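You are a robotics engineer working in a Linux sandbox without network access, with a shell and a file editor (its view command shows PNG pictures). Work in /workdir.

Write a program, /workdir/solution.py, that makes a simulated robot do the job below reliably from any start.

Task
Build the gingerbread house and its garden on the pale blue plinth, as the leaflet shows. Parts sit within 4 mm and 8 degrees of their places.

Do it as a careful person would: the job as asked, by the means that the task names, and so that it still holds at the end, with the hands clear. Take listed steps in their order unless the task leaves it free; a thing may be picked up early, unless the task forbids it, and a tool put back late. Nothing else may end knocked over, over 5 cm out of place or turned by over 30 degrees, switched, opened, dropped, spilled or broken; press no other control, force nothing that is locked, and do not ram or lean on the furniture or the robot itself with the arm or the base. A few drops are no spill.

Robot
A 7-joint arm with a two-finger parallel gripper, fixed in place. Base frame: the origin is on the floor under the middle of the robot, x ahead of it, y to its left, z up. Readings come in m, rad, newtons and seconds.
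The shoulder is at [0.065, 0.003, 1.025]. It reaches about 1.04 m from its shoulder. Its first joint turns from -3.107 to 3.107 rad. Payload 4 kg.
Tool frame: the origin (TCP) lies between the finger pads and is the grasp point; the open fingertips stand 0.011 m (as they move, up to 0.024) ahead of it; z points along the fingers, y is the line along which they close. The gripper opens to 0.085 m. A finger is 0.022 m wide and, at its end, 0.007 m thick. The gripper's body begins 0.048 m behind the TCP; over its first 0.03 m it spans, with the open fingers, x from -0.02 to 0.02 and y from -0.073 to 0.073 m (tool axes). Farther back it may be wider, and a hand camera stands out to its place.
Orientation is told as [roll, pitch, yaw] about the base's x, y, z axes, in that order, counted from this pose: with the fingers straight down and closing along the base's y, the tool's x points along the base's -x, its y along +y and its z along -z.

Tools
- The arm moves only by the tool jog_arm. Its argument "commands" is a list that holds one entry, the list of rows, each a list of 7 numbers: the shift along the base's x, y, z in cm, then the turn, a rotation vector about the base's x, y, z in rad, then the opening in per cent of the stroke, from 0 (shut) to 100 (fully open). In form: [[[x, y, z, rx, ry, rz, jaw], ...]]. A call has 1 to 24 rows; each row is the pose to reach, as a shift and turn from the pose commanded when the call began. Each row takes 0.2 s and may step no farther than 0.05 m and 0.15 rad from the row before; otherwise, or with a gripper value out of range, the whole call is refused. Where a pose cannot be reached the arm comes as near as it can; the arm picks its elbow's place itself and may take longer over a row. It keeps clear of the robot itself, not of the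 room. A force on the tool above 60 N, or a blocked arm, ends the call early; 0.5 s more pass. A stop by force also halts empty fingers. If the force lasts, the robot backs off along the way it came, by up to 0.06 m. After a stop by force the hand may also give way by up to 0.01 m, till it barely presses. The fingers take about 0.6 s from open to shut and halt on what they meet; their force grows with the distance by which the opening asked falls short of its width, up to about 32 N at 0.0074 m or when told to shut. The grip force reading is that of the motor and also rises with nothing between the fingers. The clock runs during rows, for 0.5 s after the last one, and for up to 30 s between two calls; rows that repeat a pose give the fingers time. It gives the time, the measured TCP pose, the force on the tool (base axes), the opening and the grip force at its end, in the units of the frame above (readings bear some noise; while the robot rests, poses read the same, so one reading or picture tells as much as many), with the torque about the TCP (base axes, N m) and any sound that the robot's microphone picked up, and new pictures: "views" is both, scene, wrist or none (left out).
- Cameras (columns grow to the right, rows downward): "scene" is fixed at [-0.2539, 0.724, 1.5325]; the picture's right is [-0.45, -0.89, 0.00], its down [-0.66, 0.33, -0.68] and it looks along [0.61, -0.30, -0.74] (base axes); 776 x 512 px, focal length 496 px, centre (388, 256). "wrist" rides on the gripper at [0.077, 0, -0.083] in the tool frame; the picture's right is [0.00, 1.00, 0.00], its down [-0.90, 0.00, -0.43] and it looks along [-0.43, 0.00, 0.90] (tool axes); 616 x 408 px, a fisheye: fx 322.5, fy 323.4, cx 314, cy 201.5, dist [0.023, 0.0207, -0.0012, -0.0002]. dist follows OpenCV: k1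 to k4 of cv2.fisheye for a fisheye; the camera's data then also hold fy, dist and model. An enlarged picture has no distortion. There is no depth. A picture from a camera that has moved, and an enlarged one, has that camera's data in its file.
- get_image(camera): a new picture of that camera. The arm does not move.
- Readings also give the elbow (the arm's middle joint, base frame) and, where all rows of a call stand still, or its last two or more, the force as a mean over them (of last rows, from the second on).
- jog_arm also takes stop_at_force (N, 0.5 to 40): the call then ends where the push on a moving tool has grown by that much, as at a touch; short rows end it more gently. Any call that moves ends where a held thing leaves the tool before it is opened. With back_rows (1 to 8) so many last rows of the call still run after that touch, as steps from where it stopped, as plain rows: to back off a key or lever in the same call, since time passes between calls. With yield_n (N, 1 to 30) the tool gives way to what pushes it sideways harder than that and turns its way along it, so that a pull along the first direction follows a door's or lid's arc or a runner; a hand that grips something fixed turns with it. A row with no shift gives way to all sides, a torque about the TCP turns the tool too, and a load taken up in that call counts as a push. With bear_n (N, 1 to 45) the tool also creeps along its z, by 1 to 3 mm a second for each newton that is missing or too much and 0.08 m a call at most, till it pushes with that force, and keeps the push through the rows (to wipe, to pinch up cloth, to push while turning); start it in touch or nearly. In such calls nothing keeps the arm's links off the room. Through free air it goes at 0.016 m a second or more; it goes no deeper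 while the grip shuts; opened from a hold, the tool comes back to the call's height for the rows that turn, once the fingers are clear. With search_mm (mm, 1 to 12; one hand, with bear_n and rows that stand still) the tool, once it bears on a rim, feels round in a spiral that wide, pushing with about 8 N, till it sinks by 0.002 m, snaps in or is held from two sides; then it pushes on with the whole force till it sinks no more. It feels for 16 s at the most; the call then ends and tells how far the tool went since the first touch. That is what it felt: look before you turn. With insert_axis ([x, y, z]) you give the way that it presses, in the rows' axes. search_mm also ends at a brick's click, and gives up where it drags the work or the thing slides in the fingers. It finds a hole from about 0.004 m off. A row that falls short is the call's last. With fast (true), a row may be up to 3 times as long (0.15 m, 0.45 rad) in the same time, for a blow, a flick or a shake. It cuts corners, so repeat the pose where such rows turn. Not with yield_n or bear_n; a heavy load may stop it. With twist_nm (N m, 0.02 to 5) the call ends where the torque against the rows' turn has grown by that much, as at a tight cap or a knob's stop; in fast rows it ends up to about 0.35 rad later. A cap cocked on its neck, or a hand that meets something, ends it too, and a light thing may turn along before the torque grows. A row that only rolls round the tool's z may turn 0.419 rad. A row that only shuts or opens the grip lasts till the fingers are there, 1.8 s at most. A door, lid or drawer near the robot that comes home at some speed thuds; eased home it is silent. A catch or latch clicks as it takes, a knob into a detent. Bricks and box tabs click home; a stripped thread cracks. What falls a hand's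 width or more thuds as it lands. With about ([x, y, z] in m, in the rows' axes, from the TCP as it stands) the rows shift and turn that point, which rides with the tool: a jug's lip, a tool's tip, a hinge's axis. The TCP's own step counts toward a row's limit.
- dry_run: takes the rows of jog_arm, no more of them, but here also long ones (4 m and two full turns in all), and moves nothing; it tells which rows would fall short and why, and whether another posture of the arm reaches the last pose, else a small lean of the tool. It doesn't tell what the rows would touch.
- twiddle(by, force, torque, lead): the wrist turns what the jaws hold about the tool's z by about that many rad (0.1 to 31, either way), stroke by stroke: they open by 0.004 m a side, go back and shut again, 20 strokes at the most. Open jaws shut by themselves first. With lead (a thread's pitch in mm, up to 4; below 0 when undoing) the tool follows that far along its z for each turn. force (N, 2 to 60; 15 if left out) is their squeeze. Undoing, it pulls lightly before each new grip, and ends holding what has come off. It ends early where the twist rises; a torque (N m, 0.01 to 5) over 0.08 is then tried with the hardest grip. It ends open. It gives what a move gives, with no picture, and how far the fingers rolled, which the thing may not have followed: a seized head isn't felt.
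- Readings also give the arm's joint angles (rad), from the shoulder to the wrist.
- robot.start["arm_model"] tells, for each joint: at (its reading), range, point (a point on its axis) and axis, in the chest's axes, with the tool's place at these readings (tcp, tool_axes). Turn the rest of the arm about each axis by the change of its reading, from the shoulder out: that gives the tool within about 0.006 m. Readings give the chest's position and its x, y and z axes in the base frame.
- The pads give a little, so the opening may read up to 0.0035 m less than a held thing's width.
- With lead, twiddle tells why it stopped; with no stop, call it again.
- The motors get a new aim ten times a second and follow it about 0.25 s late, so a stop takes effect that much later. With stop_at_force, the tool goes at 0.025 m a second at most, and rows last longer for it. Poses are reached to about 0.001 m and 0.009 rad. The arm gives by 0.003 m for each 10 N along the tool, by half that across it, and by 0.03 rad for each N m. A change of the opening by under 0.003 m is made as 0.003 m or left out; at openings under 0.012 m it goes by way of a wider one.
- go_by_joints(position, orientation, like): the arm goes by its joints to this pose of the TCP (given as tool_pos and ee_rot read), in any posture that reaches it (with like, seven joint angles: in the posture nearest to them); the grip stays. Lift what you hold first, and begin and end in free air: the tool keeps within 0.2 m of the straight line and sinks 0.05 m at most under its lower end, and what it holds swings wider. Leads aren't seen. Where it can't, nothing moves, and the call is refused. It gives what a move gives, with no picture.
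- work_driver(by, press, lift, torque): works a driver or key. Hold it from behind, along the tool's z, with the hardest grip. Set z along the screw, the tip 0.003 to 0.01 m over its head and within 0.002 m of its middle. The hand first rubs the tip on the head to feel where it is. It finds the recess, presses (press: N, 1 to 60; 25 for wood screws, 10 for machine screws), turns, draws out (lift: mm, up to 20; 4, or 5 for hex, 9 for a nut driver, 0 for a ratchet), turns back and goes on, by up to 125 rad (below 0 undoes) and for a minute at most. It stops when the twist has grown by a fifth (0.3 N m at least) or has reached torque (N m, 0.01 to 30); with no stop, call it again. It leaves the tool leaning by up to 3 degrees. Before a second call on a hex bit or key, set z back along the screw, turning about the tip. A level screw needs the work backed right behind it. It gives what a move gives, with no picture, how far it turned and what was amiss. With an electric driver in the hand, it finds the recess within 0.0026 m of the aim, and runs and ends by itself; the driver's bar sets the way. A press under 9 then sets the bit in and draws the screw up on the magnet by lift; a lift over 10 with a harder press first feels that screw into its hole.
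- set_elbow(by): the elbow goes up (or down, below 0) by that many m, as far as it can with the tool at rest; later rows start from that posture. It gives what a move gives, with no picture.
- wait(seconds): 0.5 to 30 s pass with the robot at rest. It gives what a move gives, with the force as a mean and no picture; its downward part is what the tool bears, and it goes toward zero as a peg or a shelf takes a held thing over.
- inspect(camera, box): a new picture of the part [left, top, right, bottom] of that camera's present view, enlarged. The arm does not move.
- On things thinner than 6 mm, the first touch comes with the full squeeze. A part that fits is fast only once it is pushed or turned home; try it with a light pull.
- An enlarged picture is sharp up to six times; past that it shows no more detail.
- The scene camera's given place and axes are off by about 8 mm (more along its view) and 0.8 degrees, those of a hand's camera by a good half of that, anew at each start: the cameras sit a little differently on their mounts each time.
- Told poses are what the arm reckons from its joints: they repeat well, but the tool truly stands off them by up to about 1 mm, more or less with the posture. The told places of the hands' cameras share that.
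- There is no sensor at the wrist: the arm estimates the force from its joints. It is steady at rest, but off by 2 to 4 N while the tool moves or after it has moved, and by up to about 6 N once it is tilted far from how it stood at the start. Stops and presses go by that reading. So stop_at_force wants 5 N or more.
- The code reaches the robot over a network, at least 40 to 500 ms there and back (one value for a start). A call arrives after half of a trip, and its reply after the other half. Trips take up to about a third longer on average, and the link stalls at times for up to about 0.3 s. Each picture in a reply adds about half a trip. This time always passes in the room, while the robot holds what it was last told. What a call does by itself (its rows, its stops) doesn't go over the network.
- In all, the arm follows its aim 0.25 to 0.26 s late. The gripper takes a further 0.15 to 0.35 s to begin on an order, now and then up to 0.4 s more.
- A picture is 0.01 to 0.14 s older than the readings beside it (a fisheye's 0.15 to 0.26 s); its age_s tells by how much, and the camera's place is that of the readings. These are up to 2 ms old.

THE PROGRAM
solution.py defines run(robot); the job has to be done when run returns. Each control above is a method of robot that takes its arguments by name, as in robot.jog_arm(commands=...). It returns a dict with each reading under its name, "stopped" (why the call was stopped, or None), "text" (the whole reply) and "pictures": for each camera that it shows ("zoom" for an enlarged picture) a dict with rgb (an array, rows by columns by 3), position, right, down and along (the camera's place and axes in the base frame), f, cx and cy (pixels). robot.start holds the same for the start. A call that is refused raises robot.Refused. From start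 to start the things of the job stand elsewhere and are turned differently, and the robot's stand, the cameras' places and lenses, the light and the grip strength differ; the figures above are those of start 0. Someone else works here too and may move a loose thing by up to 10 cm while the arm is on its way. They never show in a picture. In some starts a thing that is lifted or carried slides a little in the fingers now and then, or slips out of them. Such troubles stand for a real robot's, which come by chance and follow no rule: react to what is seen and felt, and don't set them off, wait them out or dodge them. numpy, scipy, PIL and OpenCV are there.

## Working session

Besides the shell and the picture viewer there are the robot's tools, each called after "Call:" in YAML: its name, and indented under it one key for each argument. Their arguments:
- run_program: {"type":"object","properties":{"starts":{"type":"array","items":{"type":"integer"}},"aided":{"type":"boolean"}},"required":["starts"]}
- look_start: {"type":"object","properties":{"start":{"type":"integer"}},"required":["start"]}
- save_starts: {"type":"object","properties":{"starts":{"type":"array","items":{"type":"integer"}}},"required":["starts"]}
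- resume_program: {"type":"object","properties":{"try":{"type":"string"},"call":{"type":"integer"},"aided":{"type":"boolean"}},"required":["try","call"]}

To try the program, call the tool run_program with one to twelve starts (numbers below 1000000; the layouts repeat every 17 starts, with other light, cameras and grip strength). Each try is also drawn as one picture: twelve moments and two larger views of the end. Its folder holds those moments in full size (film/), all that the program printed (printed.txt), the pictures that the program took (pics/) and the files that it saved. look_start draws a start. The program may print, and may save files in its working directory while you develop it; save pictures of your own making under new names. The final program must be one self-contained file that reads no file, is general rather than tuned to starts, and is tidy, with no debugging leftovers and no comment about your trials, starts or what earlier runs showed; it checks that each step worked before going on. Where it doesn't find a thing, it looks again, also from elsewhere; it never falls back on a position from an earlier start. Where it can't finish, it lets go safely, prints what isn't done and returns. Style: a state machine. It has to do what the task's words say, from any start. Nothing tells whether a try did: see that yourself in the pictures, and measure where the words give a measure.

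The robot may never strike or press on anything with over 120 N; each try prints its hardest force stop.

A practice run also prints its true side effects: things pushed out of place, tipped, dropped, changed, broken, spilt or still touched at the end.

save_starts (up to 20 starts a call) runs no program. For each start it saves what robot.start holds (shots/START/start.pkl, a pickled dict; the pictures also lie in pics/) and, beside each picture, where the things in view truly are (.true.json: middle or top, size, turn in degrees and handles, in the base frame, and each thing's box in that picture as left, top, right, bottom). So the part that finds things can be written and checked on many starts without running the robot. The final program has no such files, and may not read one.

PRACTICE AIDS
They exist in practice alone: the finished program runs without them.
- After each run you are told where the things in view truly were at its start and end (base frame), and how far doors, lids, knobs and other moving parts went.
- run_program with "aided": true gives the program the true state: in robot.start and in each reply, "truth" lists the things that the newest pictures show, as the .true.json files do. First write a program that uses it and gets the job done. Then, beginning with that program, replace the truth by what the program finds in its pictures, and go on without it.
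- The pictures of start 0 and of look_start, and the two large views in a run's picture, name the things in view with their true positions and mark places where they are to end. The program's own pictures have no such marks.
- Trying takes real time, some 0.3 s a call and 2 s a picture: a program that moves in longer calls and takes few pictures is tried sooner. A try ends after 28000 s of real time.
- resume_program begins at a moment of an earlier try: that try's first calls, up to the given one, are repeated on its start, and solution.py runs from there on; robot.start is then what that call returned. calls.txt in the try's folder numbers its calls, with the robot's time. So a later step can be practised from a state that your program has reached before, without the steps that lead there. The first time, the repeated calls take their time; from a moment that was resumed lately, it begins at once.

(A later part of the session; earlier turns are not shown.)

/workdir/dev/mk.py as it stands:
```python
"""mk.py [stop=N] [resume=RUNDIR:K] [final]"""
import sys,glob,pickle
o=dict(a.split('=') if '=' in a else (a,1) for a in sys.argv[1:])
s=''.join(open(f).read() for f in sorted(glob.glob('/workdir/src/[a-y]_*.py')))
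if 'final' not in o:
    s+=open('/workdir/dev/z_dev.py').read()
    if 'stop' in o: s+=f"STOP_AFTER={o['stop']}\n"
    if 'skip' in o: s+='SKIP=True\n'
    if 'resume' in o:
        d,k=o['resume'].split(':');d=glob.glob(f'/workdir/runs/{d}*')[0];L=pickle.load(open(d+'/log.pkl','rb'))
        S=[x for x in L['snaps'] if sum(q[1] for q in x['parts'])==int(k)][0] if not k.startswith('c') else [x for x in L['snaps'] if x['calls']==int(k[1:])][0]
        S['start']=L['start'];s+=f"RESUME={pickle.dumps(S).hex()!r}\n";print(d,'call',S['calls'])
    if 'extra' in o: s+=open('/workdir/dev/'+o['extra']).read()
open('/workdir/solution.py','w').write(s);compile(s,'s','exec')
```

```bash
cd /workdir && cat src/h_plan.py
```

```text
# ---------------------------------------------------------------------------------------------------- planning

CLEAR, ROOMY, TIGHT = 15 * MM, 8 * MM, 0.6 * MM
EASY, DETOUR, HOPELESS = 13.0, 3.0, 45.0
Pick = collections.namedtuple("Pick", "cost pose opening")
Place = collections.namedtuple("Place", "cost goal route stages retreat opening")
Plan = collections.namedtuple("Plan", "cost grasp pick place final")
Viewpoint = collections.namedtuple("Viewpoint", "cost sight tool")


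def crowding(movers, bodies):
    """A cost that grows as the movers come near the bodies, and is prohibitive where they touch."""
    distances = gaps(movers, bodies, ROOMY)
    return 3 * ((1 - distances / ROOMY) ** 2).sum() + HOPELESS * (distances.min() < TIGHT)


def cheapest(options, bound=HOPELESS):
    """The cheapest outcome under a bound; each option is a least cost and a function that works out the rest."""
    best = None
    for least, work_out in sorted(options, key=lambda option: option[0]):
        if least >= bound:
            break
        outcome = work_out(least)
        if outcome is not None and outcome.cost < bound:
            best, bound = outcome, outcome.cost
    return best


def wariness(part, tool):
    """A cost for a pose of the tool that is like one at which something went wrong with the part."""
    return sum(2.5 * max(0.0, 1 - np.abs((tool - other) * [1, 1, 1, 40]).max() / 0.7) for other in part.mishaps)


def raised(pose, mm):
    return shifted(pose, mm * MM * UP)


def swept(shape, *poses):
    """A shape at short steps along the straight lines between some poses."""
    counts = [math.ceil(np.linalg.norm((end - start)[:3, 3]) / (11 * MM)) for start, end in zip(poses, poses[1:])]
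    return [Body(shape, between(start, end, step / count)) for start, end, count in zip(poses, poses[1:], counts)
            for step in range(count)] + [Body(shape, poses[-1])]


class Planner:
    """Chooses grasps, ways and viewpoints that the arm reaches and that keep the hand off everything else."""

    def __init__(self, arm, cameras, bench):
        self.arm, self.cameras, self.bench = arm, cameras, bench

    def strain(self, tool):
        """A cost that grows as the joints come near their limits, at a pose and over it."""
        if tool[2, 2] > -0.4 or abs(tool[2, 1]) > 0.65:
            return HOPELESS
        slack = min(self.arm.slack(tool), self.arm.slack(raised(tool, 80)))
        wound = abs(self.arm.joints_for(tool)[6]) > 2.9
        return HOPELESS if slack < 0.08 else 6 * max(0.0, 0.45 - slack) + 0.7 * wound

    def pick(self, part, pose, grasp, bound=HOPELESS):
        """The best way to come down with a grasp on a part at a pose."""
        bodies = self.bench.bodies(part) + [self.bench.leaflet(placed(pose, part.shape.corners))]

        def work_out(twin, opening, least):
            tool = twin @ grasp.pose
            cost = crowding(swept(hand(opening), raised(tool, 60), tool), bodies)
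            return Pick(least + cost + 3 * (1 - self.visible(part, twin, tool)) ** 2, twin, opening)

        options = []
        for twin in (pose @ twin for twin in part.kind.twins):
            tool = twin @ grasp.pose
            cost = self.strain(tool) + 30 * tool[2, 1] ** 2 + wariness(part, tool)
            options += [(cost + extra, functools.partial(work_out, twin, round(grasp.grip.width + play)))
                        for play, extra in ((13, 0), (7, 0.5))]
        return cheapest(options, bound)

    def routes(self, entry):
        """Ways for a part to get over its goal: straight, from the front, or askew between the gables.

        Askew, it swings shut like a door from inside the house, so that neither end can catch on a gable's edge.
        """
        front = shifted(entry, -45 * MM * self.bench.kit[:3, 0])
        inward = unit((placed(self.bench.plinth.pose, HOUSE_MIDDLE) - entry[:3, 3]) * [1, 1, 0])
        askew = [shifted(entry, 19 * MM * inward) @ at(yaw=twist) for twist in (25, -25)]
        return [(0.0, [raised(entry, 25), entry]), (0.8, [raised(front, 20), front, entry]),
                *[(0.3, [raised(pose, 60), pose, entry]) for pose in askew]]

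    def place(self, part, goal, stages, grasp, bound=HOPELESS):
        """The best way to bring a part to a goal with a grasp, and to leave it there."""
        bodies = self.bench.bodies(part) + [self.bench.leaflet()]
        closed, opening = round(grasp.grip.width), round(grasp.grip.width + 9)

        def bring(twin, route, least):
            way = [raised(route[0], 50), *route]
            cost = crowding(swept(hand(closed), *(pose @ grasp.pose for pose in way)), bodies)
            cost += crowding(swept(part.shape, *way[:-1]), bodies)
            cost += 3 * (1 - self.visible(part, route[-1], route[-1] @ grasp.pose))
            return Place(least + cost, twin, route, stages, None, opening)

        def leave(place, tool, retreat, least):
            hands = swept(hand(opening), tool, shifted(tool, retreat), raised(shifted(tool, retreat), 50))
            return place._replace(cost=least + crowding(hands, bodies), retreat=retreat)

        def work_out(twin, least):
            tool = raised(twin, stages[-1]) @ grasp.pose
            if gaps([Body(hand(opening), tool)], bodies, ROOMY).min() < TIGHT:
                return None
            place = cheapest([(least + extra + 0.5 * self.strain(route[0] @ grasp.pose),
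                               functools.partial(bring, twin, route))
                              for extra, route in self.routes(raised(twin, stages[0]))], bound)
            ways = [UP, -tool[:3, 2], -self.bench.kit[:3, 0]]
            return place and cheapest([(place.cost + 0.1 * rank, functools.partial(leave, place, tool, way * 45 * MM))
                                       for rank, way in enumerate(ways) if abs(way @ tool[:3, 1]) < 0.15], bound)

        tools = [goal @ twin @ grasp.pose for twin in part.kind.twins]
        return cheapest([(self.strain(tool) + 30 * twin[2, 1] ** 2 + wariness(part, tool),
                          functools.partial(work_out, goal @ twin))
                         for twin, tool in zip(part.kind.twins, tools)], bound)

    def visible(self, part, pose, tool):
        """The share of a part at a pose that the rest of the kit leaves open to the wrist camera."""
        points = placed(pose, part.shape.cloud[::len(part.shape.cloud) // 40 + 1])
        eye = (tool @ self.cameras.mount)[:3, 3]
        return 1 - np.any([body.hides(points, eye) for body in self.bench.part_bodies(part)], 0).mean()

    def transfer(self, part, goal, stages, final):
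        """The best plan for taking a part to a goal with one grasp, or None."""
        def work_out(grasp, least):
            pick = self.pick(part, part.pose, grasp, HOPELESS - least)
            place = pick and self.place(part, goal, stages, grasp, HOPELESS - least - pick.cost)
            return place and Plan(least + pick.cost + place.cost, grasp, pick, place, final)

        return cheapest([(grasp.cost, functools.partial(work_out, grasp)) for grasp in part.kind.grasps])

    def stations(self, part):
        """Where a part can be set down for a while, and by which stages: vacant slots, or a free spot of the mat."""
        bench, shape = self.bench, part.shape
        foot = shape.corners[shape.corners[:, 2] < -10 * MM]
        slots = [(bench.kit @ other.home, part.kind.stages) for other in bench.parts if other.home is not None and (
            other is part or other.done and len(foot) and other.shape.distance(foot).max() < 0.1 * MM)]
        if slots and part.pose[2, 2] > 0.9:
            return slots
        obstacles, edge = [bench.plinth, *bench.fixtures[3:], *bench.part_bodies(part)], round(shape.radius / MM)

        def worth(spot):
            column = spot + np.outer(np.arange(3, 40, 6) * MM, UP)
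            room = min(body.distance(column, shape.radius + 0.05) for body in obstacles) - shape.radius
            return min(room, 3 * room - 0.03) - 0.25 * abs(np.linalg.norm((spot - self.arm.shoulder)[:2]) - 0.55)

        spot = max((bench.point(x, y, MAT_Z) for x in range(edge - 165, 125 - edge, 15)
                    for y in range(edge - 415, 415 - edge, 15)), key=worth)
        return slots + [(lying(shape, frame(rotation=bench.kit[:3, :3]) @ spin @ rest, spot), (12, 0))
                        for rest in part.kind.rests for spin in spins(8)]

    def plan(self, part):
        """The first leg of the best way for a part to its place, with up to two stops for a new grasp, or None."""
        goal, stages = self.bench.goal(part), part.kind.stages
        direct = self.transfer(part, goal, stages, True)
        if direct is not None and direct.cost < EASY:
            return direct

        def costs(way, *where):
            outcomes = [way(part, *where, grasp) for grasp in part.kind.grasps]
            return np.array([math.inf if outcome is None else outcome.cost + grasp.cost / 2
                             for outcome, grasp in zip(outcomes, part.kind.grasps)])

        stations = self.stations(part)
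        table = np.array([costs(self.pick, pose) for pose, _ in stations])
        onward = (table + costs(self.place, goal, stages)).min(1)
        onward = np.minimum(onward, ((table[:, None] + table).min(2) + DETOUR + onward).min(1))
        totals = (table + costs(self.pick, part.pose)).min(1) + DETOUR + onward
        for index in np.argsort(totals):
            if totals[index] < (math.inf if direct is None else direct.cost):
                leg = self.transfer(part, *stations[index], False)
                if leg is not None:
                    return leg
        return direct

    def removal(self, part):
        """The best plan for taking a part off the house and setting it down out of the way, or None."""
        legs = [self.transfer(part, *station, False) for station in self.stations(part)]
        return min(filter(None, legs), key=lambda leg: leg.cost, default=None)

    def refuge(self, part, grasp):
        """The best way to set a held part down out of the way, or None."""
        places = [self.place(part, pose, stages, grasp) for pose, stages in self.stations(part)]
        return min(filter(None, places), key=lambda place: place.cost, default=None)

    def viewpoints(self, target, distance, count, part=None):
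        """Tool poses from which the wrist camera sees a point from well different directions."""
        bodies, options = self.bench.bodies(), []
        for heading, tilt in itertools.product(np.arange(0, 360, 20) * DEG, (0.1, 0.35, 0.6, 0.8)):
            tool = self.cameras.tool_for(target, distance, heading, tilt)
            if self.arm.slack(tool) > 0.15 and abs(self.arm.joints_for(tool)[6]) < 2.9:
                options.append((abs(tilt - 0.4), unit(target - (tool @ self.cameras.mount)[:3, 3]), tool))

        def work_out(sight, tool, least):
            room = gaps([Body(hand(round(self.arm.opening)), tool)], [*bodies, self.bench.leaflet([target])], 0.02)
            unseen = 0 if part is None else 1 - self.visible(part, part.pose, tool)
            return Viewpoint(least + 4 * unseen + HOPELESS * (room.min() < 0.02), sight, tool)

        chosen, joints = [], self.arm.joints
        for _ in range(count):
            best = cheapest([(cost + 0.15 * np.abs(self.arm.joints_for(tool) - joints).max()
                              + sum(4 * max(0.0, 0.65 - np.linalg.norm(sight - other.sight)) for other in chosen),
                              functools.partial(work_out, sight, tool)) for cost, sight, tool in options])
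            if best is not None:
                chosen.append(best)
                joints = self.arm.joints_for(best.tool)
        return [viewpoint.tool for viewpoint in chosen]

    def crossing(self, goal, carried):
        """The lowest arch on which the hand, with what it carries, gets from over where it is to over a goal."""
        bodies, shapes = self.bench.bodies(carried), [(hand(round(self.arm.opening)), np.eye(4))]
        if carried is not None:
            shapes.append((carried.shape, carried.held))
        tools, rises = [self.arm.aim, *self.arm.course(self.arm.aim, goal)], []
        for tool in tools:
            for rise in np.arange(0, 0.25, 0.008):
                lifted = self.arm.within_reach(shifted(tool, rise * UP))
                if gaps([Body(shape, lifted @ offset) for shape, offset in shapes], bodies, CLEAR).min() >= CLEAR:
                    break
            rises.append(rise)
        arch = np.array(rises)
        for first, last in itertools.combinations(range(len(arch)), 2):
            chord = np.linspace(rises[first], rises[last], last - first + 1)
            arch[first:last + 1] = np.maximum(arch[first:last + 1], chord)
        return [self.arm.within_reach(shifted(tool, rise * UP)) for tool, rise in zip(tools, arch)]
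```

```bash
cd /workdir && sed -n 1,260p src/i_builder.py
```

```text
# ---------------------------------------------------------------------------------------------------- the job

PLINTH_TOP = np.array(list(itertools.product(range(-95, 96, 10), range(-130, 131, 10), [0]))) * MM
GENTLY = {"speed": 0.025, "stop_at_force": 12}
NUDGES = [(0, 0), (0, 0), (0, -0.9), (0, 0.9), (1.4, 0), (-1.4, 0)]
FOUND = 0.3
MOST_ATTEMPTS = 8


class Builder:
    """The state machine.  Each state is a method that does one step, checks it, and returns the next state."""

    def __init__(self, robot):
        self.robot = robot
        self.arm = Arm(robot)
        self.cameras = Cameras(robot, self.arm)
        self.kit = self.bench = self.planner = None
        self.part = self.plan = None
        self.holding, self.held_width, self.anchor = False, None, None
        self.drift, self.plinth_in_doubt = np.eye(4), False
        self.attempts, self.tries = collections.Counter(), collections.Counter()

    def run(self):
        state = self.find_kit
        while state is not None:
            try:
                state = state()
            except (Stopped, self.robot.Refused) as trouble:
                state = functools.partial(self.recover, trouble)

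    def again(self, what, most):
        """Counts one more try at something, and tells whether that is still allowed."""
        self.tries[what] += 1
        return self.tries[what] <= most

    # ------------------------------------------------------------------------------------------------ helpers

    def heading_of(self, point):
        x, y, _ = point - self.arm.shoulder
        return math.atan2(y, x)

    def stand_by(self, heading):
        """Brings the tool high over the table with the elbow up, toward a heading but clear of the robot's mast."""
        side, wish = -math.copysign(1, self.arm.joints[6]), np.clip(heading, -1.2, 1.2)
        for heading, reach, twist in itertools.product((wish, wish / 2), (0.44, 0.5), (1.2, 0.6, 2.0, -1.2)):
            goal = frame(self.arm.shoulder + [reach * math.cos(heading), reach * math.sin(heading), 0.03],
                         turn(UP * (heading + side * twist)) @ DOWN)
            with contextlib.suppress(self.robot.Refused):
                return self.arm.swing(goal)
        return self.arm.travel(self.arm.course(self.arm.aim, goal))

    def go(self, goal):
        """Takes the hand up, across and down to a pose, clear of everything."""
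        first, *arch = self.planner.crossing(goal, self.part if self.holding else None)
        if first[2, 3] > self.arm.aim[2, 3] + 1 * MM:
            self.arm.move(first)
        self.arm.travel(arch)
        if np.linalg.norm(arch[-1][:3, 3] - goal[:3, 3]) > 0.1 * MM:
            self.arm.move(goal)

    def balance(self, camera, views):
        """Takes the plinth's blue as the reference for a camera's colours."""
        points, bodies = placed(self.kit, PLINTH_TOP), self.bench.part_bodies() if self.bench else ()
        pixels = [view.project(points[view.sees(points, bodies)]) for view in views]
        logs = [view.sample(view.logs, seen[None])[0] for view, seen in zip(views, pixels) if len(seen)]
        self.cameras.whites[camera] = np.median(np.vstack(logs), 0)
        for view in views:
            view.white = self.cameras.whites[camera]

    def look_around(self, target, distance, count, part=None):
        """Wrist pictures of a point from several sides; enlarged ones if they are of a part."""
        views = []
        for tool in self.planner.viewpoints(target, distance, count, part):
            self.go(tool)
            self.arm.rest()
            views.append(self.cameras.whole("wrist") if part is None else self.close_up("wrist", part.body, 0.02))
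        return views

    def close_up(self, camera, body, margin=0.012):
        """An enlarged picture of a body, which may lie in the hand's shadow."""
        corners = box(*zip(body.shape.low - margin, body.shape.high + margin))
        view = self.cameras.close_up(camera, placed(body.pose, corners))
        view.shade = 1.0
        return view

    def close_ups(self, body):
        return [self.close_up(camera, body) for camera in ("wrist", "scene") if self.cameras.whites[camera] is not None]

    def track(self, part, views, pivot, usual, possible, *more):
        return track(part.body, views, self.bench.bodies(part), pivot, spread(*usual), spread(*possible), *more)

    # ------------------------------------------------------------------------------------------------ getting ready

    def find_kit(self):
        """Finds the plinth roughly, in the scene camera's picture or else in the wrist camera's."""
        heading = self.heading_of(self.arm.pose[:3, 3])
        for camera, change in (("scene", None), ("scene", 0.8), ("wrist", None), ("scene", -0.8), ("wrist", None)):
            if change is not None:
                self.stand_by(heading + change)
            result = find_plinth(self.cameras.whole(camera), self.arm.shoulder, range(0, 360, 5))
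            if result.quality > 0.68:
                self.kit = result.pose
                return self.calibrate
        return self.finish

    def calibrate(self):
        """Looks at the plinth from five sides, to learn just where it is and how the wrist camera sits."""
        self.stand_by(self.heading_of(self.arm.pose[:3, 3]))
        side, tools, views, plinths = -math.copysign(1, self.arm.joints[6]), [], [], []
        for heading, tilt in ((90, 0.15), (70, 0.7), (180, 0.3), (-90, 0.15), (-70, 0.7)):
            middle = self.kit[:3, 3]
            tool = self.cameras.tool_for(middle, 0.29, self.heading_of(middle) + side * heading * DEG, tilt)
            self.arm.travel(self.arm.course(self.arm.aim, tool))
            self.arm.rest()
            view = self.cameras.whole("wrist")
            result = fit(Body(PLINTH, self.kit), [view], spread(6, 6, 6, 1, 1, 1))
            if result.quality < 0.68:
                yaw = round(math.atan2(self.kit[1, 0], self.kit[0, 0]) / DEG)
                result = find_plinth(view, self.arm.shoulder, (yaw - 3, yaw, yaw + 3))
            result = fit(Body(PLINTH, result.pose), [view], spread(2, 2, 2, 0.7, 0.7, 0.7))
            if result.quality > 0.68:
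                self.kit = result.pose
                tools.append(view.pose @ inverse(self.cameras.mount))
                views.append(view)
                plinths.append(result.pose)
        residual = math.inf
        if len(views) > 3:
            error, self.kit, residual = calibrate(tools, views, plinths, self.cameras.mount)
        if residual > 1 * MM:
            return self.find_kit if self.again("calibration", 2) else self.finish
        self.cameras.errors["wrist"] = error
        for view in views:
            view.pose = view.pose @ error
        self.balance("wrist", views)
        self.bench = Bench(self.kit)
        self.planner = Planner(self.arm, self.cameras, self.bench)
        return functools.partial(self.survey, views)

    def register_scene(self):
        """Learns from the plinth how the scene camera sits, if it now has a good view of it."""
        view = self.close_up("scene", self.bench.plinth, 0.025)
        bodies, top = self.bench.part_bodies(), placed(self.kit, PLINTH_TOP)
        yaw = round(math.atan2(self.kit[1, 0], self.kit[0, 0]) / DEG)
        result = find_plinth(view, self.arm.shoulder, (yaw - 3, yaw, yaw + 3))
        result = fit(Body(PLINTH, result.pose), [view], spread(2, 2, 4, 0.7, 0.7, 0.7))
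        correction = self.kit @ inverse(result.pose)
        view.pose, told = correction @ view.pose, view.pose
        if result.quality > 0.65 and view.sees(top, bodies).mean() > 0.75:
            self.cameras.errors["scene"] = self.cameras.errors["scene"] @ inverse(told) @ view.pose
            self.balance("scene", [view])

    def survey(self, views=()):
        """Looks over the whole table for the parts that lie loose."""
        views = list(views)
        for side in (1, -1):
            views += self.look_around(self.bench.point(0, side * 330, MAT_Z), 0.38, 2)
            if self.cameras.whites["scene"] is None:
                self.register_scene()
            if self.cameras.whites["scene"] is not None:
                far_side = self.kit @ at(y=-side * 300)
                views.append(self.cameras.close_up("scene", placed(far_side, box(210, 230, 20) * MM)))
        for part in self.bench.parts:
            if part.pose is None:
                merit, pose = self.bench.locate(part, views)
                part.pose = pose if merit > FOUND else None
        return self.choose

    def follow_plinth(self, views):
        """Measures the plinth again, since it may have been pushed."""
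        bench = self.bench
        for _ in range(2):
            merit, pose = track(bench.plinth, views, bench.part_bodies(), bench.plinth.pose,
                                spread(3, 3, 0.01, 0.001, 0.001, 1), spread(15, 15, 0.01, 0.001, 0.001, 5.5))
            if merit > 0.2 and farthest_shift(PLINTH, bench.plinth.pose, pose) > 1.5 * MM:
                bench.move_plinth(pose)

    def check_plinth(self):
        """Looks from three sides whether the plinth is still where it was."""
        self.plinth_in_doubt = False
        self.follow_plinth(self.look_around(self.bench.plinth.middle, 0.3, 3))
        return self.choose

    # ------------------------------------------------------------------------------------------------ one part

    def choose(self):
        """Takes up the first part that is not in its place yet."""
        if self.plinth_in_doubt:
            return self.check_plinth
        self.part = next((part for part in self.bench.parts if not part.done), None)
        if self.part is None:
            return self.review
        self.tries.clear()
        self.attempts[self.part.name] += 1
        if self.attempts[self.part.name] > MOST_ATTEMPTS:
            return self.finish
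        if self.part.pose is None:
            return self.search
        return self.reach if self.part.home is not None and self.attempts[self.part.name] == 1 else self.examine

    def search(self, around=None):
        """Looks for the part near a point, and then all over the table."""
        part, bench, finding = self.part, self.bench, NOTHING
        part.pose = None
        if around is not None:
            around = bench.ground(around)
            views = self.look_around(around, 0.3, 3)
            finding = best_of([bench.locate(part, views, around), *bench.seatings(part, views)])
        if finding.merit < FOUND:
            distance = 0.3 + 0.03 * (self.attempts[part.name] % 3)
            views = [view for y in (-430, -220, 0, 220, 430)
                     for view in self.look_around(bench.point(0, y, 0), distance, 2)]
            finding = best_of([finding, bench.locate(part, views), *bench.seatings(part, views)])
        if finding.merit < part.seen:
            return self.choose
        part.pose = finding.pose
        return self.examine

    def examine(self):
        """Measures the part from close by, from two sides."""
        part, bench, place = self.part, self.bench, self.part.body.middle
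        views = self.look_around(place, 0.2, 2, part)
        finding = bench.settled(part, self.track(part, views, frame(place), (2, 2, 2, 3.5, 3.5, 4), (4, 4, 2, 4, 4, 8)))
        if finding.merit < 0.6:
            finding = best_of([finding, bench.at_rest(part, views, bench.ground(place)), *bench.seatings(part, views)])
        if finding.merit < (FOUND if part.home is None and self.tries["search"] < 2 else part.seen):
            part.misses.append(place)
            return functools.partial(self.search, place) if self.again("search", 3) else self.choose
        part.pose = finding.pose
        if np.linalg.norm(part.body.middle - place) > 15 * MM and self.again("examine", 3):
            return self.examine
        part.done = bench.sits_right(part, part.pose)
        return self.choose if part.done else self.reach

    def sight_part(self):
        """Measures the part under the hand again, and tells the finding."""
        self.arm.rest()
        views, pivot = [self.close_up("wrist", self.part.body)], frame(self.part.body.middle)
        return self.track(self.part, views, pivot, (1.2, 1.2, 0.5, 1, 1, 2), (4, 4, 0.5, 1, 1, 5))

    def reach(self):
        """Plans the part's move, or first the removal of what rests on it, and brings the open fingers down."""
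        part = self.part = self.bench.topmost(self.part)
        self.plan = self.planner.removal(part) if part.done else self.planner.plan(part)
        if self.plan is None:
            return self.choose
        part.pose, self.arm.opening = self.plan.pick.pose, self.plan.pick.opening
        self.go(raised(part.pose @ self.plan.grasp.pose, 45))
        merit, pose = self.sight_part()
        moved = farthest_shift(part.shape, part.pose, pose)
        if merit > part.seen:
            part.pose = pose
        if merit < part.seen or moved > 6 * MM:
            return self.examine if self.again("reach", 3) else self.choose
        tool = part.pose @ self.plan.grasp.pose
        self.arm.move(raised(tool, 32), tool, **GENTLY)
        return self.grip

    def grip(self):
```

```bash
cd /workdir && sed -n 261,520p src/i_builder.py; python dev/mk.py stop=1
```

```text
        """Closes the fingers on the part, no harder than it needs."""
        part, arm, grip = self.part, self.arm, self.plan.grasp.grip
        merit, pose = self.sight_part()
        if merit > part.seen:
            if np.linalg.norm(pose[:3, 3] - part.pose[:3, 3]) > 5 * MM:
                return self.let_go
            part.pose = pose
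        for count, shortfall in enumerate(grip.shortfalls):
            if count:
                arm.grip(grip.width + 6)
            arm.grip(grip.width - shortfall)
            if arm.squeeze > grip.harmful:
                break
            if arm.squeeze > grip.firm * max(0.5, 1 - 0.12 * count) and arm.width < grip.width + 2.5:
                part.held, part.done = inverse(arm.pose) @ part.pose, False
                self.holding, self.held_width, self.anchor = True, arm.width, part.held
                if part.home is not None and self.attempts[part.name] == 1 and not self.tries:
                    part.home[:2, 3] = (inverse(self.kit) @ part.pose)[:2, 3]
                return self.lift
        return self.let_go

    def lift(self):
        """Lifts the part out of its slot or off the table."""
        start = self.arm.aim
        free = self.arm.feel(raised(start, 32), GENTLY["speed"], GENTLY["stop_at_force"])
        if (not free or self.arm.squeeze < 0.4) and not self.sight_held():
            return self.lost
        if free:
            return self.carry
        self.arm.feel(start, 0.02, 6)
        return self.let_go

    def carry(self):
        """Carries the part to where its way into its place begins."""
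        self.go(self.plan.place.route[0] @ inverse(self.part.held))
        return self.approach

    def sight_plinth(self):
        """Measures over the plinth how far the tool truly stands off its told pose."""
        plinth = self.bench.plinth
        pose, quality = fit(plinth, [self.cameras.whole("wrist")], spread(0.7, 0.7, 0.7, 0.1, 0.1, 0.2),
                            self.bench.part_bodies())
        self.plinth_in_doubt |= quality < 0.3 or farthest_shift(PLINTH, plinth.pose, pose) > 3 * MM
        return plinth.pose @ inverse(pose) if quality > 0.4 else np.eye(4)

    def sight_held(self, suspects=()):
        """Measures the part in the hand, and tells whether it is still held.

        Each fit starts from where the part was gripped or has last clearly slid to, so that errors don't add up.
        Between the pads a part turns, or slides up or down, much more readily than it slides sideways.
        """
        part, arm, grip = self.part, self.arm, self.plan.grasp.grip
        arm.rest()
        self.drift = self.sight_plinth() if self.plan.final else np.eye(4)
        tool = self.drift @ arm.pose
        part.pose = tool @ self.anchor
        views = self.close_ups(part.body)
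        views[0].pose = self.drift @ views[0].pose
        for view in views:
            view.blockers[0].pose = tool
        usual, possible = np.array([(0.5, 0.4, 1.5, 0.7, 2, 1.2), (2.2, 0.5, 4, 0.7, 6, 1.5)]) * grip.play
        pads = tool @ at(z=fingertip(grip.width) - 8, pitch=math.atan2(-tool[2, 0], -tool[2, 2]) / DEG)
        merit, pose = self.track(part, views, pads, usual, possible, 3.5, suspects)
        change = motion_of(inverse(part.pose) @ pose)
        slid = np.linalg.norm(change[:3]) > 2.5 * MM or np.linalg.norm(change[3:]) > 3 * DEG
        if merit > 0.8 * part.seen:
            part.held = inverse(tool) @ pose
            self.anchor = part.held if slid else self.anchor
        part.pose = tool @ part.held
        return arm.squeeze > 0.9 or merit > part.seen and (arm.squeeze > 0.4 or not slid)

    def tool_at(self, pose):
        """The pose to tell the arm for the held part to be at a pose."""
        return inverse(self.drift) @ pose @ inverse(self.part.held)

    def approach(self):
        """Brings the part right over its place."""
        if not self.sight_held():
            return self.lost
        for pose in self.plan.place.route:
            self.arm.move(self.tool_at(pose), speed=0.06, stop_at_force=12)
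        return self.align

    def align(self):
        """Measures the part over its place until it stands true."""
        if not self.sight_held():
            return self.lost
        if self.arm.width > self.held_width + 1.2:
            raise Stopped(f"the {self.part.name} is caught and pries the fingers open")
        entry = self.tool_at(self.plan.place.route[-1])
        miss = motion_of(inverse(entry @ self.part.held) @ self.arm.pose @ self.part.held)
        if (np.linalg.norm(miss[:2]) > 1.2 * MM or np.linalg.norm(miss[3:]) > 2 * DEG) and self.again("align", 8):
            self.arm.move(entry, **GENTLY)
            return self.align
        return self.insert

    def headroom(self, pose):
        """How many mm short of a pose the held part must stay for the fingers to keep off everything."""
        fingers, bodies = hand(round(self.arm.width), False), self.bench.bodies(self.part)
        return next((rise for rise in range(6) if gaps([Body(fingers, raised(pose, rise) @ inverse(self.part.held))],
                                                       bodies, MM).min() > 0), 6)

    def insert(self):
        """Lets the part down by stages, checking at each that it has gone in and not stayed on a rim."""
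        place, (x, y) = self.plan.place, NUDGES[self.tries["level miss"]]
        goal = place.goal @ at(x + np.clip(1.3 * self.tries["tilted miss"], -2.6, 2.6), y)
        wedges = self.part.kind.wedges if self.plan.grasp.grip is PLATE_GRIP else ()
        self.arm.move(self.tool_at(raised(goal, place.stages[0] - 1.5)), **GENTLY)
        for height in place.stages[1:]:
            target = raised(goal, height + self.headroom(raised(goal, height)))
            tool = shifted(self.arm.aim, (self.tool_at(target) - self.arm.aim)[2, 3] * UP)
            self.arm.feel(tool, 0.012, 8)
            if not self.sight_held([place.goal @ wedge for wedge in wedges]):
                return self.lost
            held_back = height != place.stages[-1] and (self.arm.pose - tool)[2, 3] > 3 * MM
            if held_back or (inverse(target) @ self.part.pose)[2, 3] > 3 * MM:
                return self.withdraw
        return self.release

    def withdraw(self):
        """Lifts a part that did not go in, for another try: toward its lower end, if the other stayed on a rim."""
        tilt = motion_of(inverse(self.plan.place.goal) @ self.part.pose)[4]
        self.tries.update({"tilted miss": np.sign(tilt)} if abs(tilt) > 2.5 * DEG else {"level miss": 1})
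        retry = self.again("insert", len(NUDGES) - 1)
        if not retry and not self.plan.final:
            return self.release
        rise = (self.tool_at(self.plan.place.route[-1]) - self.arm.aim)[2, 3]
        self.arm.move(shifted(self.arm.aim, max(0.0, rise + 1 * MM) * UP), speed=0.03)
        return self.align if retry else self.set_aside

    def release(self):
        """Opens the fingers and draws them off the part."""
        place = self.plan.place
        self.part.pose, self.holding = place.goal, False
        self.arm.grip(place.opening)
        self.arm.move(shifted(self.arm.aim, place.retreat), speed=0.05, stop_at_force=12)
        return self.check if self.plan.final else self.choose

    def confirm(self, part, views):
        """Measures a part that should be in its place, and notes whether it clearly is."""
        findings = [self.track(part, views, part.pose, (1.2, 1.2, 1.2, 2, 2, 2), (3, 3, 3, 3, 3, 3))]
        findings += self.bench.seatings(part, views) if part.kind.wedges else []
        merit, pose = best_of(findings)
        doubt = best_of(finding for finding in findings if not self.bench.sits_right(part, finding.pose)).merit
        part.pose = pose if merit > part.seen else part.pose
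        part.done = merit > 2 * part.seen and doubt < 0.85 * merit

    def check(self):
        """Looks whether the part has stayed in its place."""
        self.arm.rest()
        self.confirm(self.part, self.close_ups(self.part.body))
        if not self.part.done:
            self.beware(self.plan.place.goal)
        return self.choose

    # ------------------------------------------------------------------------------------------------ trouble

    def beware(self, pose):
        """Bears in mind that the present grasp did not work with the part at a pose."""
        self.part.mishaps.append(pose @ self.plan.grasp.pose)

    def back_out(self):
        """Takes a held part that is over or in its place back along its way in."""
        entry, *way_out = map(self.tool_at, self.plan.place.route[::-1])
        x, y, rise = (entry - self.arm.aim)[:3, 3]
        if math.hypot(x, y) < 8 * MM and rise > -8 * MM:
            self.arm.move(shifted(self.arm.aim, max(0.0, rise) * UP), *way_out, **GENTLY)

    def let_go(self):
        """Opens the fingers where they are, and lifts them clear."""
        self.holding = False
        self.beware(self.plan.pick.pose)
        self.arm.grip(self.plan.pick.opening)
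        self.arm.move(raised(self.arm.aim, 50), speed=0.05)
        return self.choose

    def lost(self):
        """The part has left the fingers."""
        print(f"the {self.part.name} has left the fingers")
        self.holding, self.part.pose, place = False, None, self.arm.pose[:3, 3]
        self.beware(self.plan.pick.pose)
        self.arm.grip(self.plan.place.opening)
        self.arm.move(raised(self.arm.aim, 45), speed=0.05, stop_at_force=12)
        return functools.partial(self.search, place) if self.again("loss", 2) else self.choose

    def set_aside(self):
        """Takes a part that will not go into its place to the rack or to a free spot, for a new grasp."""
        self.beware(self.plan.place.goal)
        self.back_out()
        place = self.planner.refuge(self.part, self.plan.grasp)
        if place is None:
            return self.finish
        self.plan = self.plan._replace(place=place, final=False)
        self.tries.clear()
        return self.carry

    def recover(self, trouble):
        """After a move that ended early: backs off, and goes on from what the hand then holds."""
        print(f"stopped: {trouble}")
        if not self.again("recovery", 6):
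            return self.finish
        if self.holding and not self.sight_held():
            return self.lost
        if not self.holding and self.plan is not None:
            self.arm.opening = max(self.arm.opening, self.plan.place.opening)
        self.arm.back_off()
        if self.bench is None:
            return self.find_kit
        if self.part is None and not any(part.done for part in self.bench.parts):
            return self.survey
        if self.holding:
            self.back_out()
            return self.set_aside if self.tries["recovery"] > 2 and self.plan.final else self.carry
        if self.plan is not None and self.part is not None:
            self.beware(self.plan.pick.pose)
        return self.choose

    # ------------------------------------------------------------------------------------------------ the end

    def review(self):
        """Looks over the house from several sides, and takes up again whatever is no longer in its place."""
        self.attempts["review"] += 1
        if self.attempts["review"] > 2:
            return self.finish
        views = [view for y in (-60, 60) for view in self.look_around(self.bench.point(0, y, 25), 0.26, 3)]
        self.follow_plinth(views)
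        for part in self.bench.parts:
            if part.home is None or self.bench.topmost(part) is part:
                self.confirm(part, views)
        return self.finish if all(part.done for part in self.bench.parts) else self.choose

    def finish(self):
        """Leaves the hand empty and clear of the house, and tells what is not done."""
        with contextlib.suppress(Stopped, self.robot.Refused):
            if self.holding:
                bottom = placed(self.arm.pose @ self.part.held, self.part.shape.corners)[:, 2].min()
                drop = bottom - self.bench.ground(self.arm.pose[:3, 3])[2]
                self.arm.feel(shifted(self.arm.aim, -drop * UP), 0.02, 5)
                self.holding = False
                self.arm.grip(self.plan.place.opening)
                self.arm.move(raised(self.arm.aim, 50), speed=0.05)
        with contextlib.suppress(Stopped, self.robot.Refused):
            for tool in self.planner.viewpoints(self.bench.point(-60, -250, 0), 0.36, 1) if self.planner else ():
                self.go(tool)
        missing = [part.name for part in (self.bench.parts if self.bench else parts_in_order()) if not part.done]
        print(f"not done: {', '.join(missing)}" if missing else "the house and its garden are built")


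def run(robot):
    Builder(robot).run()
```

Call:
run_program:
  starts: [127]

```text
start 127: the program ran to its end; ended at 135 s after 77 calls; force stops 0; side effects: none; picture: runs/050_start127/film.png
truly, at the start (base frame, m): candy stick middle [0.028, 0.665, 0.76], turned -45.0 degrees; window gable middle [0.279, 0.711, 0.781], turned -45.0 degrees; side wall middle [0.191, 0.799, 0.762], turned -45.0 degrees; side wall middle [0.159, 0.767, 0.762], turned -45.0 degrees; chocolate chimney middle [0.291, 0.291, 0.739], turned 132.0 degrees; door gable middle [0.248, 0.679, 0.781], turned -45.0 degrees; dark tree half middle [0.12, 0.742, 0.76], turned -45.0 degrees; dark tree half middle [0.18, 0.682, 0.76], turned -45.0 degrees; biscuit door middle [0.241, 0.622, 0.755], turned -45.0 degrees; gingerbread figure middle [0.209, 0.59, 0.763], turned -45.0 degrees; wafer fence middle [0.089, 0.711, 0.749], turned -45.0 degrees; wafer fence middle [0.149, 0.651, 0.749], turned -45.0 degrees; light tree half middle [0.431, 0.247, 0.759], turned -45.0 degrees; roof panel middle [0.68, 0.188, 0.736], turned -178.0 degrees; gumdrop middle [0.0, 0.767, 0.734], turned 60.0 degrees; light tree half middle [0.491, 0.187, 0.759], turned -45.0 degrees
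truly, at the end (base frame, m): candy stick middle [0.028, 0.665, 0.76], turned -45.0 degrees; window gable middle [0.279, 0.711, 0.781], turned -45.0 degrees; side wall middle [0.191, 0.799, 0.762], turned -45.0 degrees; side wall middle [0.159, 0.767, 0.762], turned -45.0 degrees; chocolate chimney middle [0.291, 0.291, 0.739], turned 132.0 degrees; door gable middle [0.363, 0.462, 0.782], turned -45.0 degrees; dark tree half middle [0.12, 0.742, 0.76], turned -45.0 degrees; dark tree half middle [0.18, 0.682, 0.76], turned -45.0 degrees; biscuit door middle [0.241, 0.622, 0.755], turned -45.0 degrees; gingerbread figure middle [0.209, 0.59, 0.763], turned -45.0 degrees; wafer fence middle [0.089, 0.711, 0.749], turned -45.0 degrees; wafer fence middle [0.149, 0.651, 0.749], turned -45.0 degrees; light tree half middle [0.431, 0.247, 0.759], turned -45.0 degrees; roof panel middle [0.68, 0.188, 0.736], turned -178.0 degrees; gumdrop middle [0.0, 0.767, 0.734], turned 60.0 degrees; light tree half middle [0.491, 0.187, 0.759], turned -45.0 degrees
not done: window gable, right wall, left wall, left roof panel, right roof panel, ridge roll, chimney, right dark tree half, left dark tree half, left light tree half, right light tree half, door, figure, orange gumdrop, purple gumdrop, right candy stick, left candy stick, right fence, left fence
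```

```bash
cd /workdir && cp -r src src_bak8 && python dev/mk.py && cat dev/sm.sh
```

```text
#!/bin/bash
# sm.sh RUNPREFIX : the unusual events of each run
for d in /workdir/runs/$1*; do echo "== $(basename $d) $(tail -1 $d/calls.txt)"; awk '
/^\[/{st=$4; if($4=="reach"||$4=="examine"){p=$5" "$6" "$7; sub(/ w[0-9].*/,"",p)}}
/^\[/&&$4~/^(search|withdraw|let_go|lost|recover|set_aside|check_plinth)$/{printf "%s %s(%s); ",$1,$4,p}
/^\[/&&$4=="grip"&&/False$/{printf "%s detour(%s); ",$1,p}
/^\[/&&$4=="examine"&&prev=="choose"&&last~/done=False/&&prev2=="check"{printf "%s recheck(%s); ",$1,p}
/SOUND|REFUSED|SHORT|Traceback/{printf "%s(%s,%s); ",$1,st,p}
/^\[/{prev2=prev;prev=$4;last=$0}
END{print ""}' $d/log.txt | cut -c1-${2:-900}; done
```

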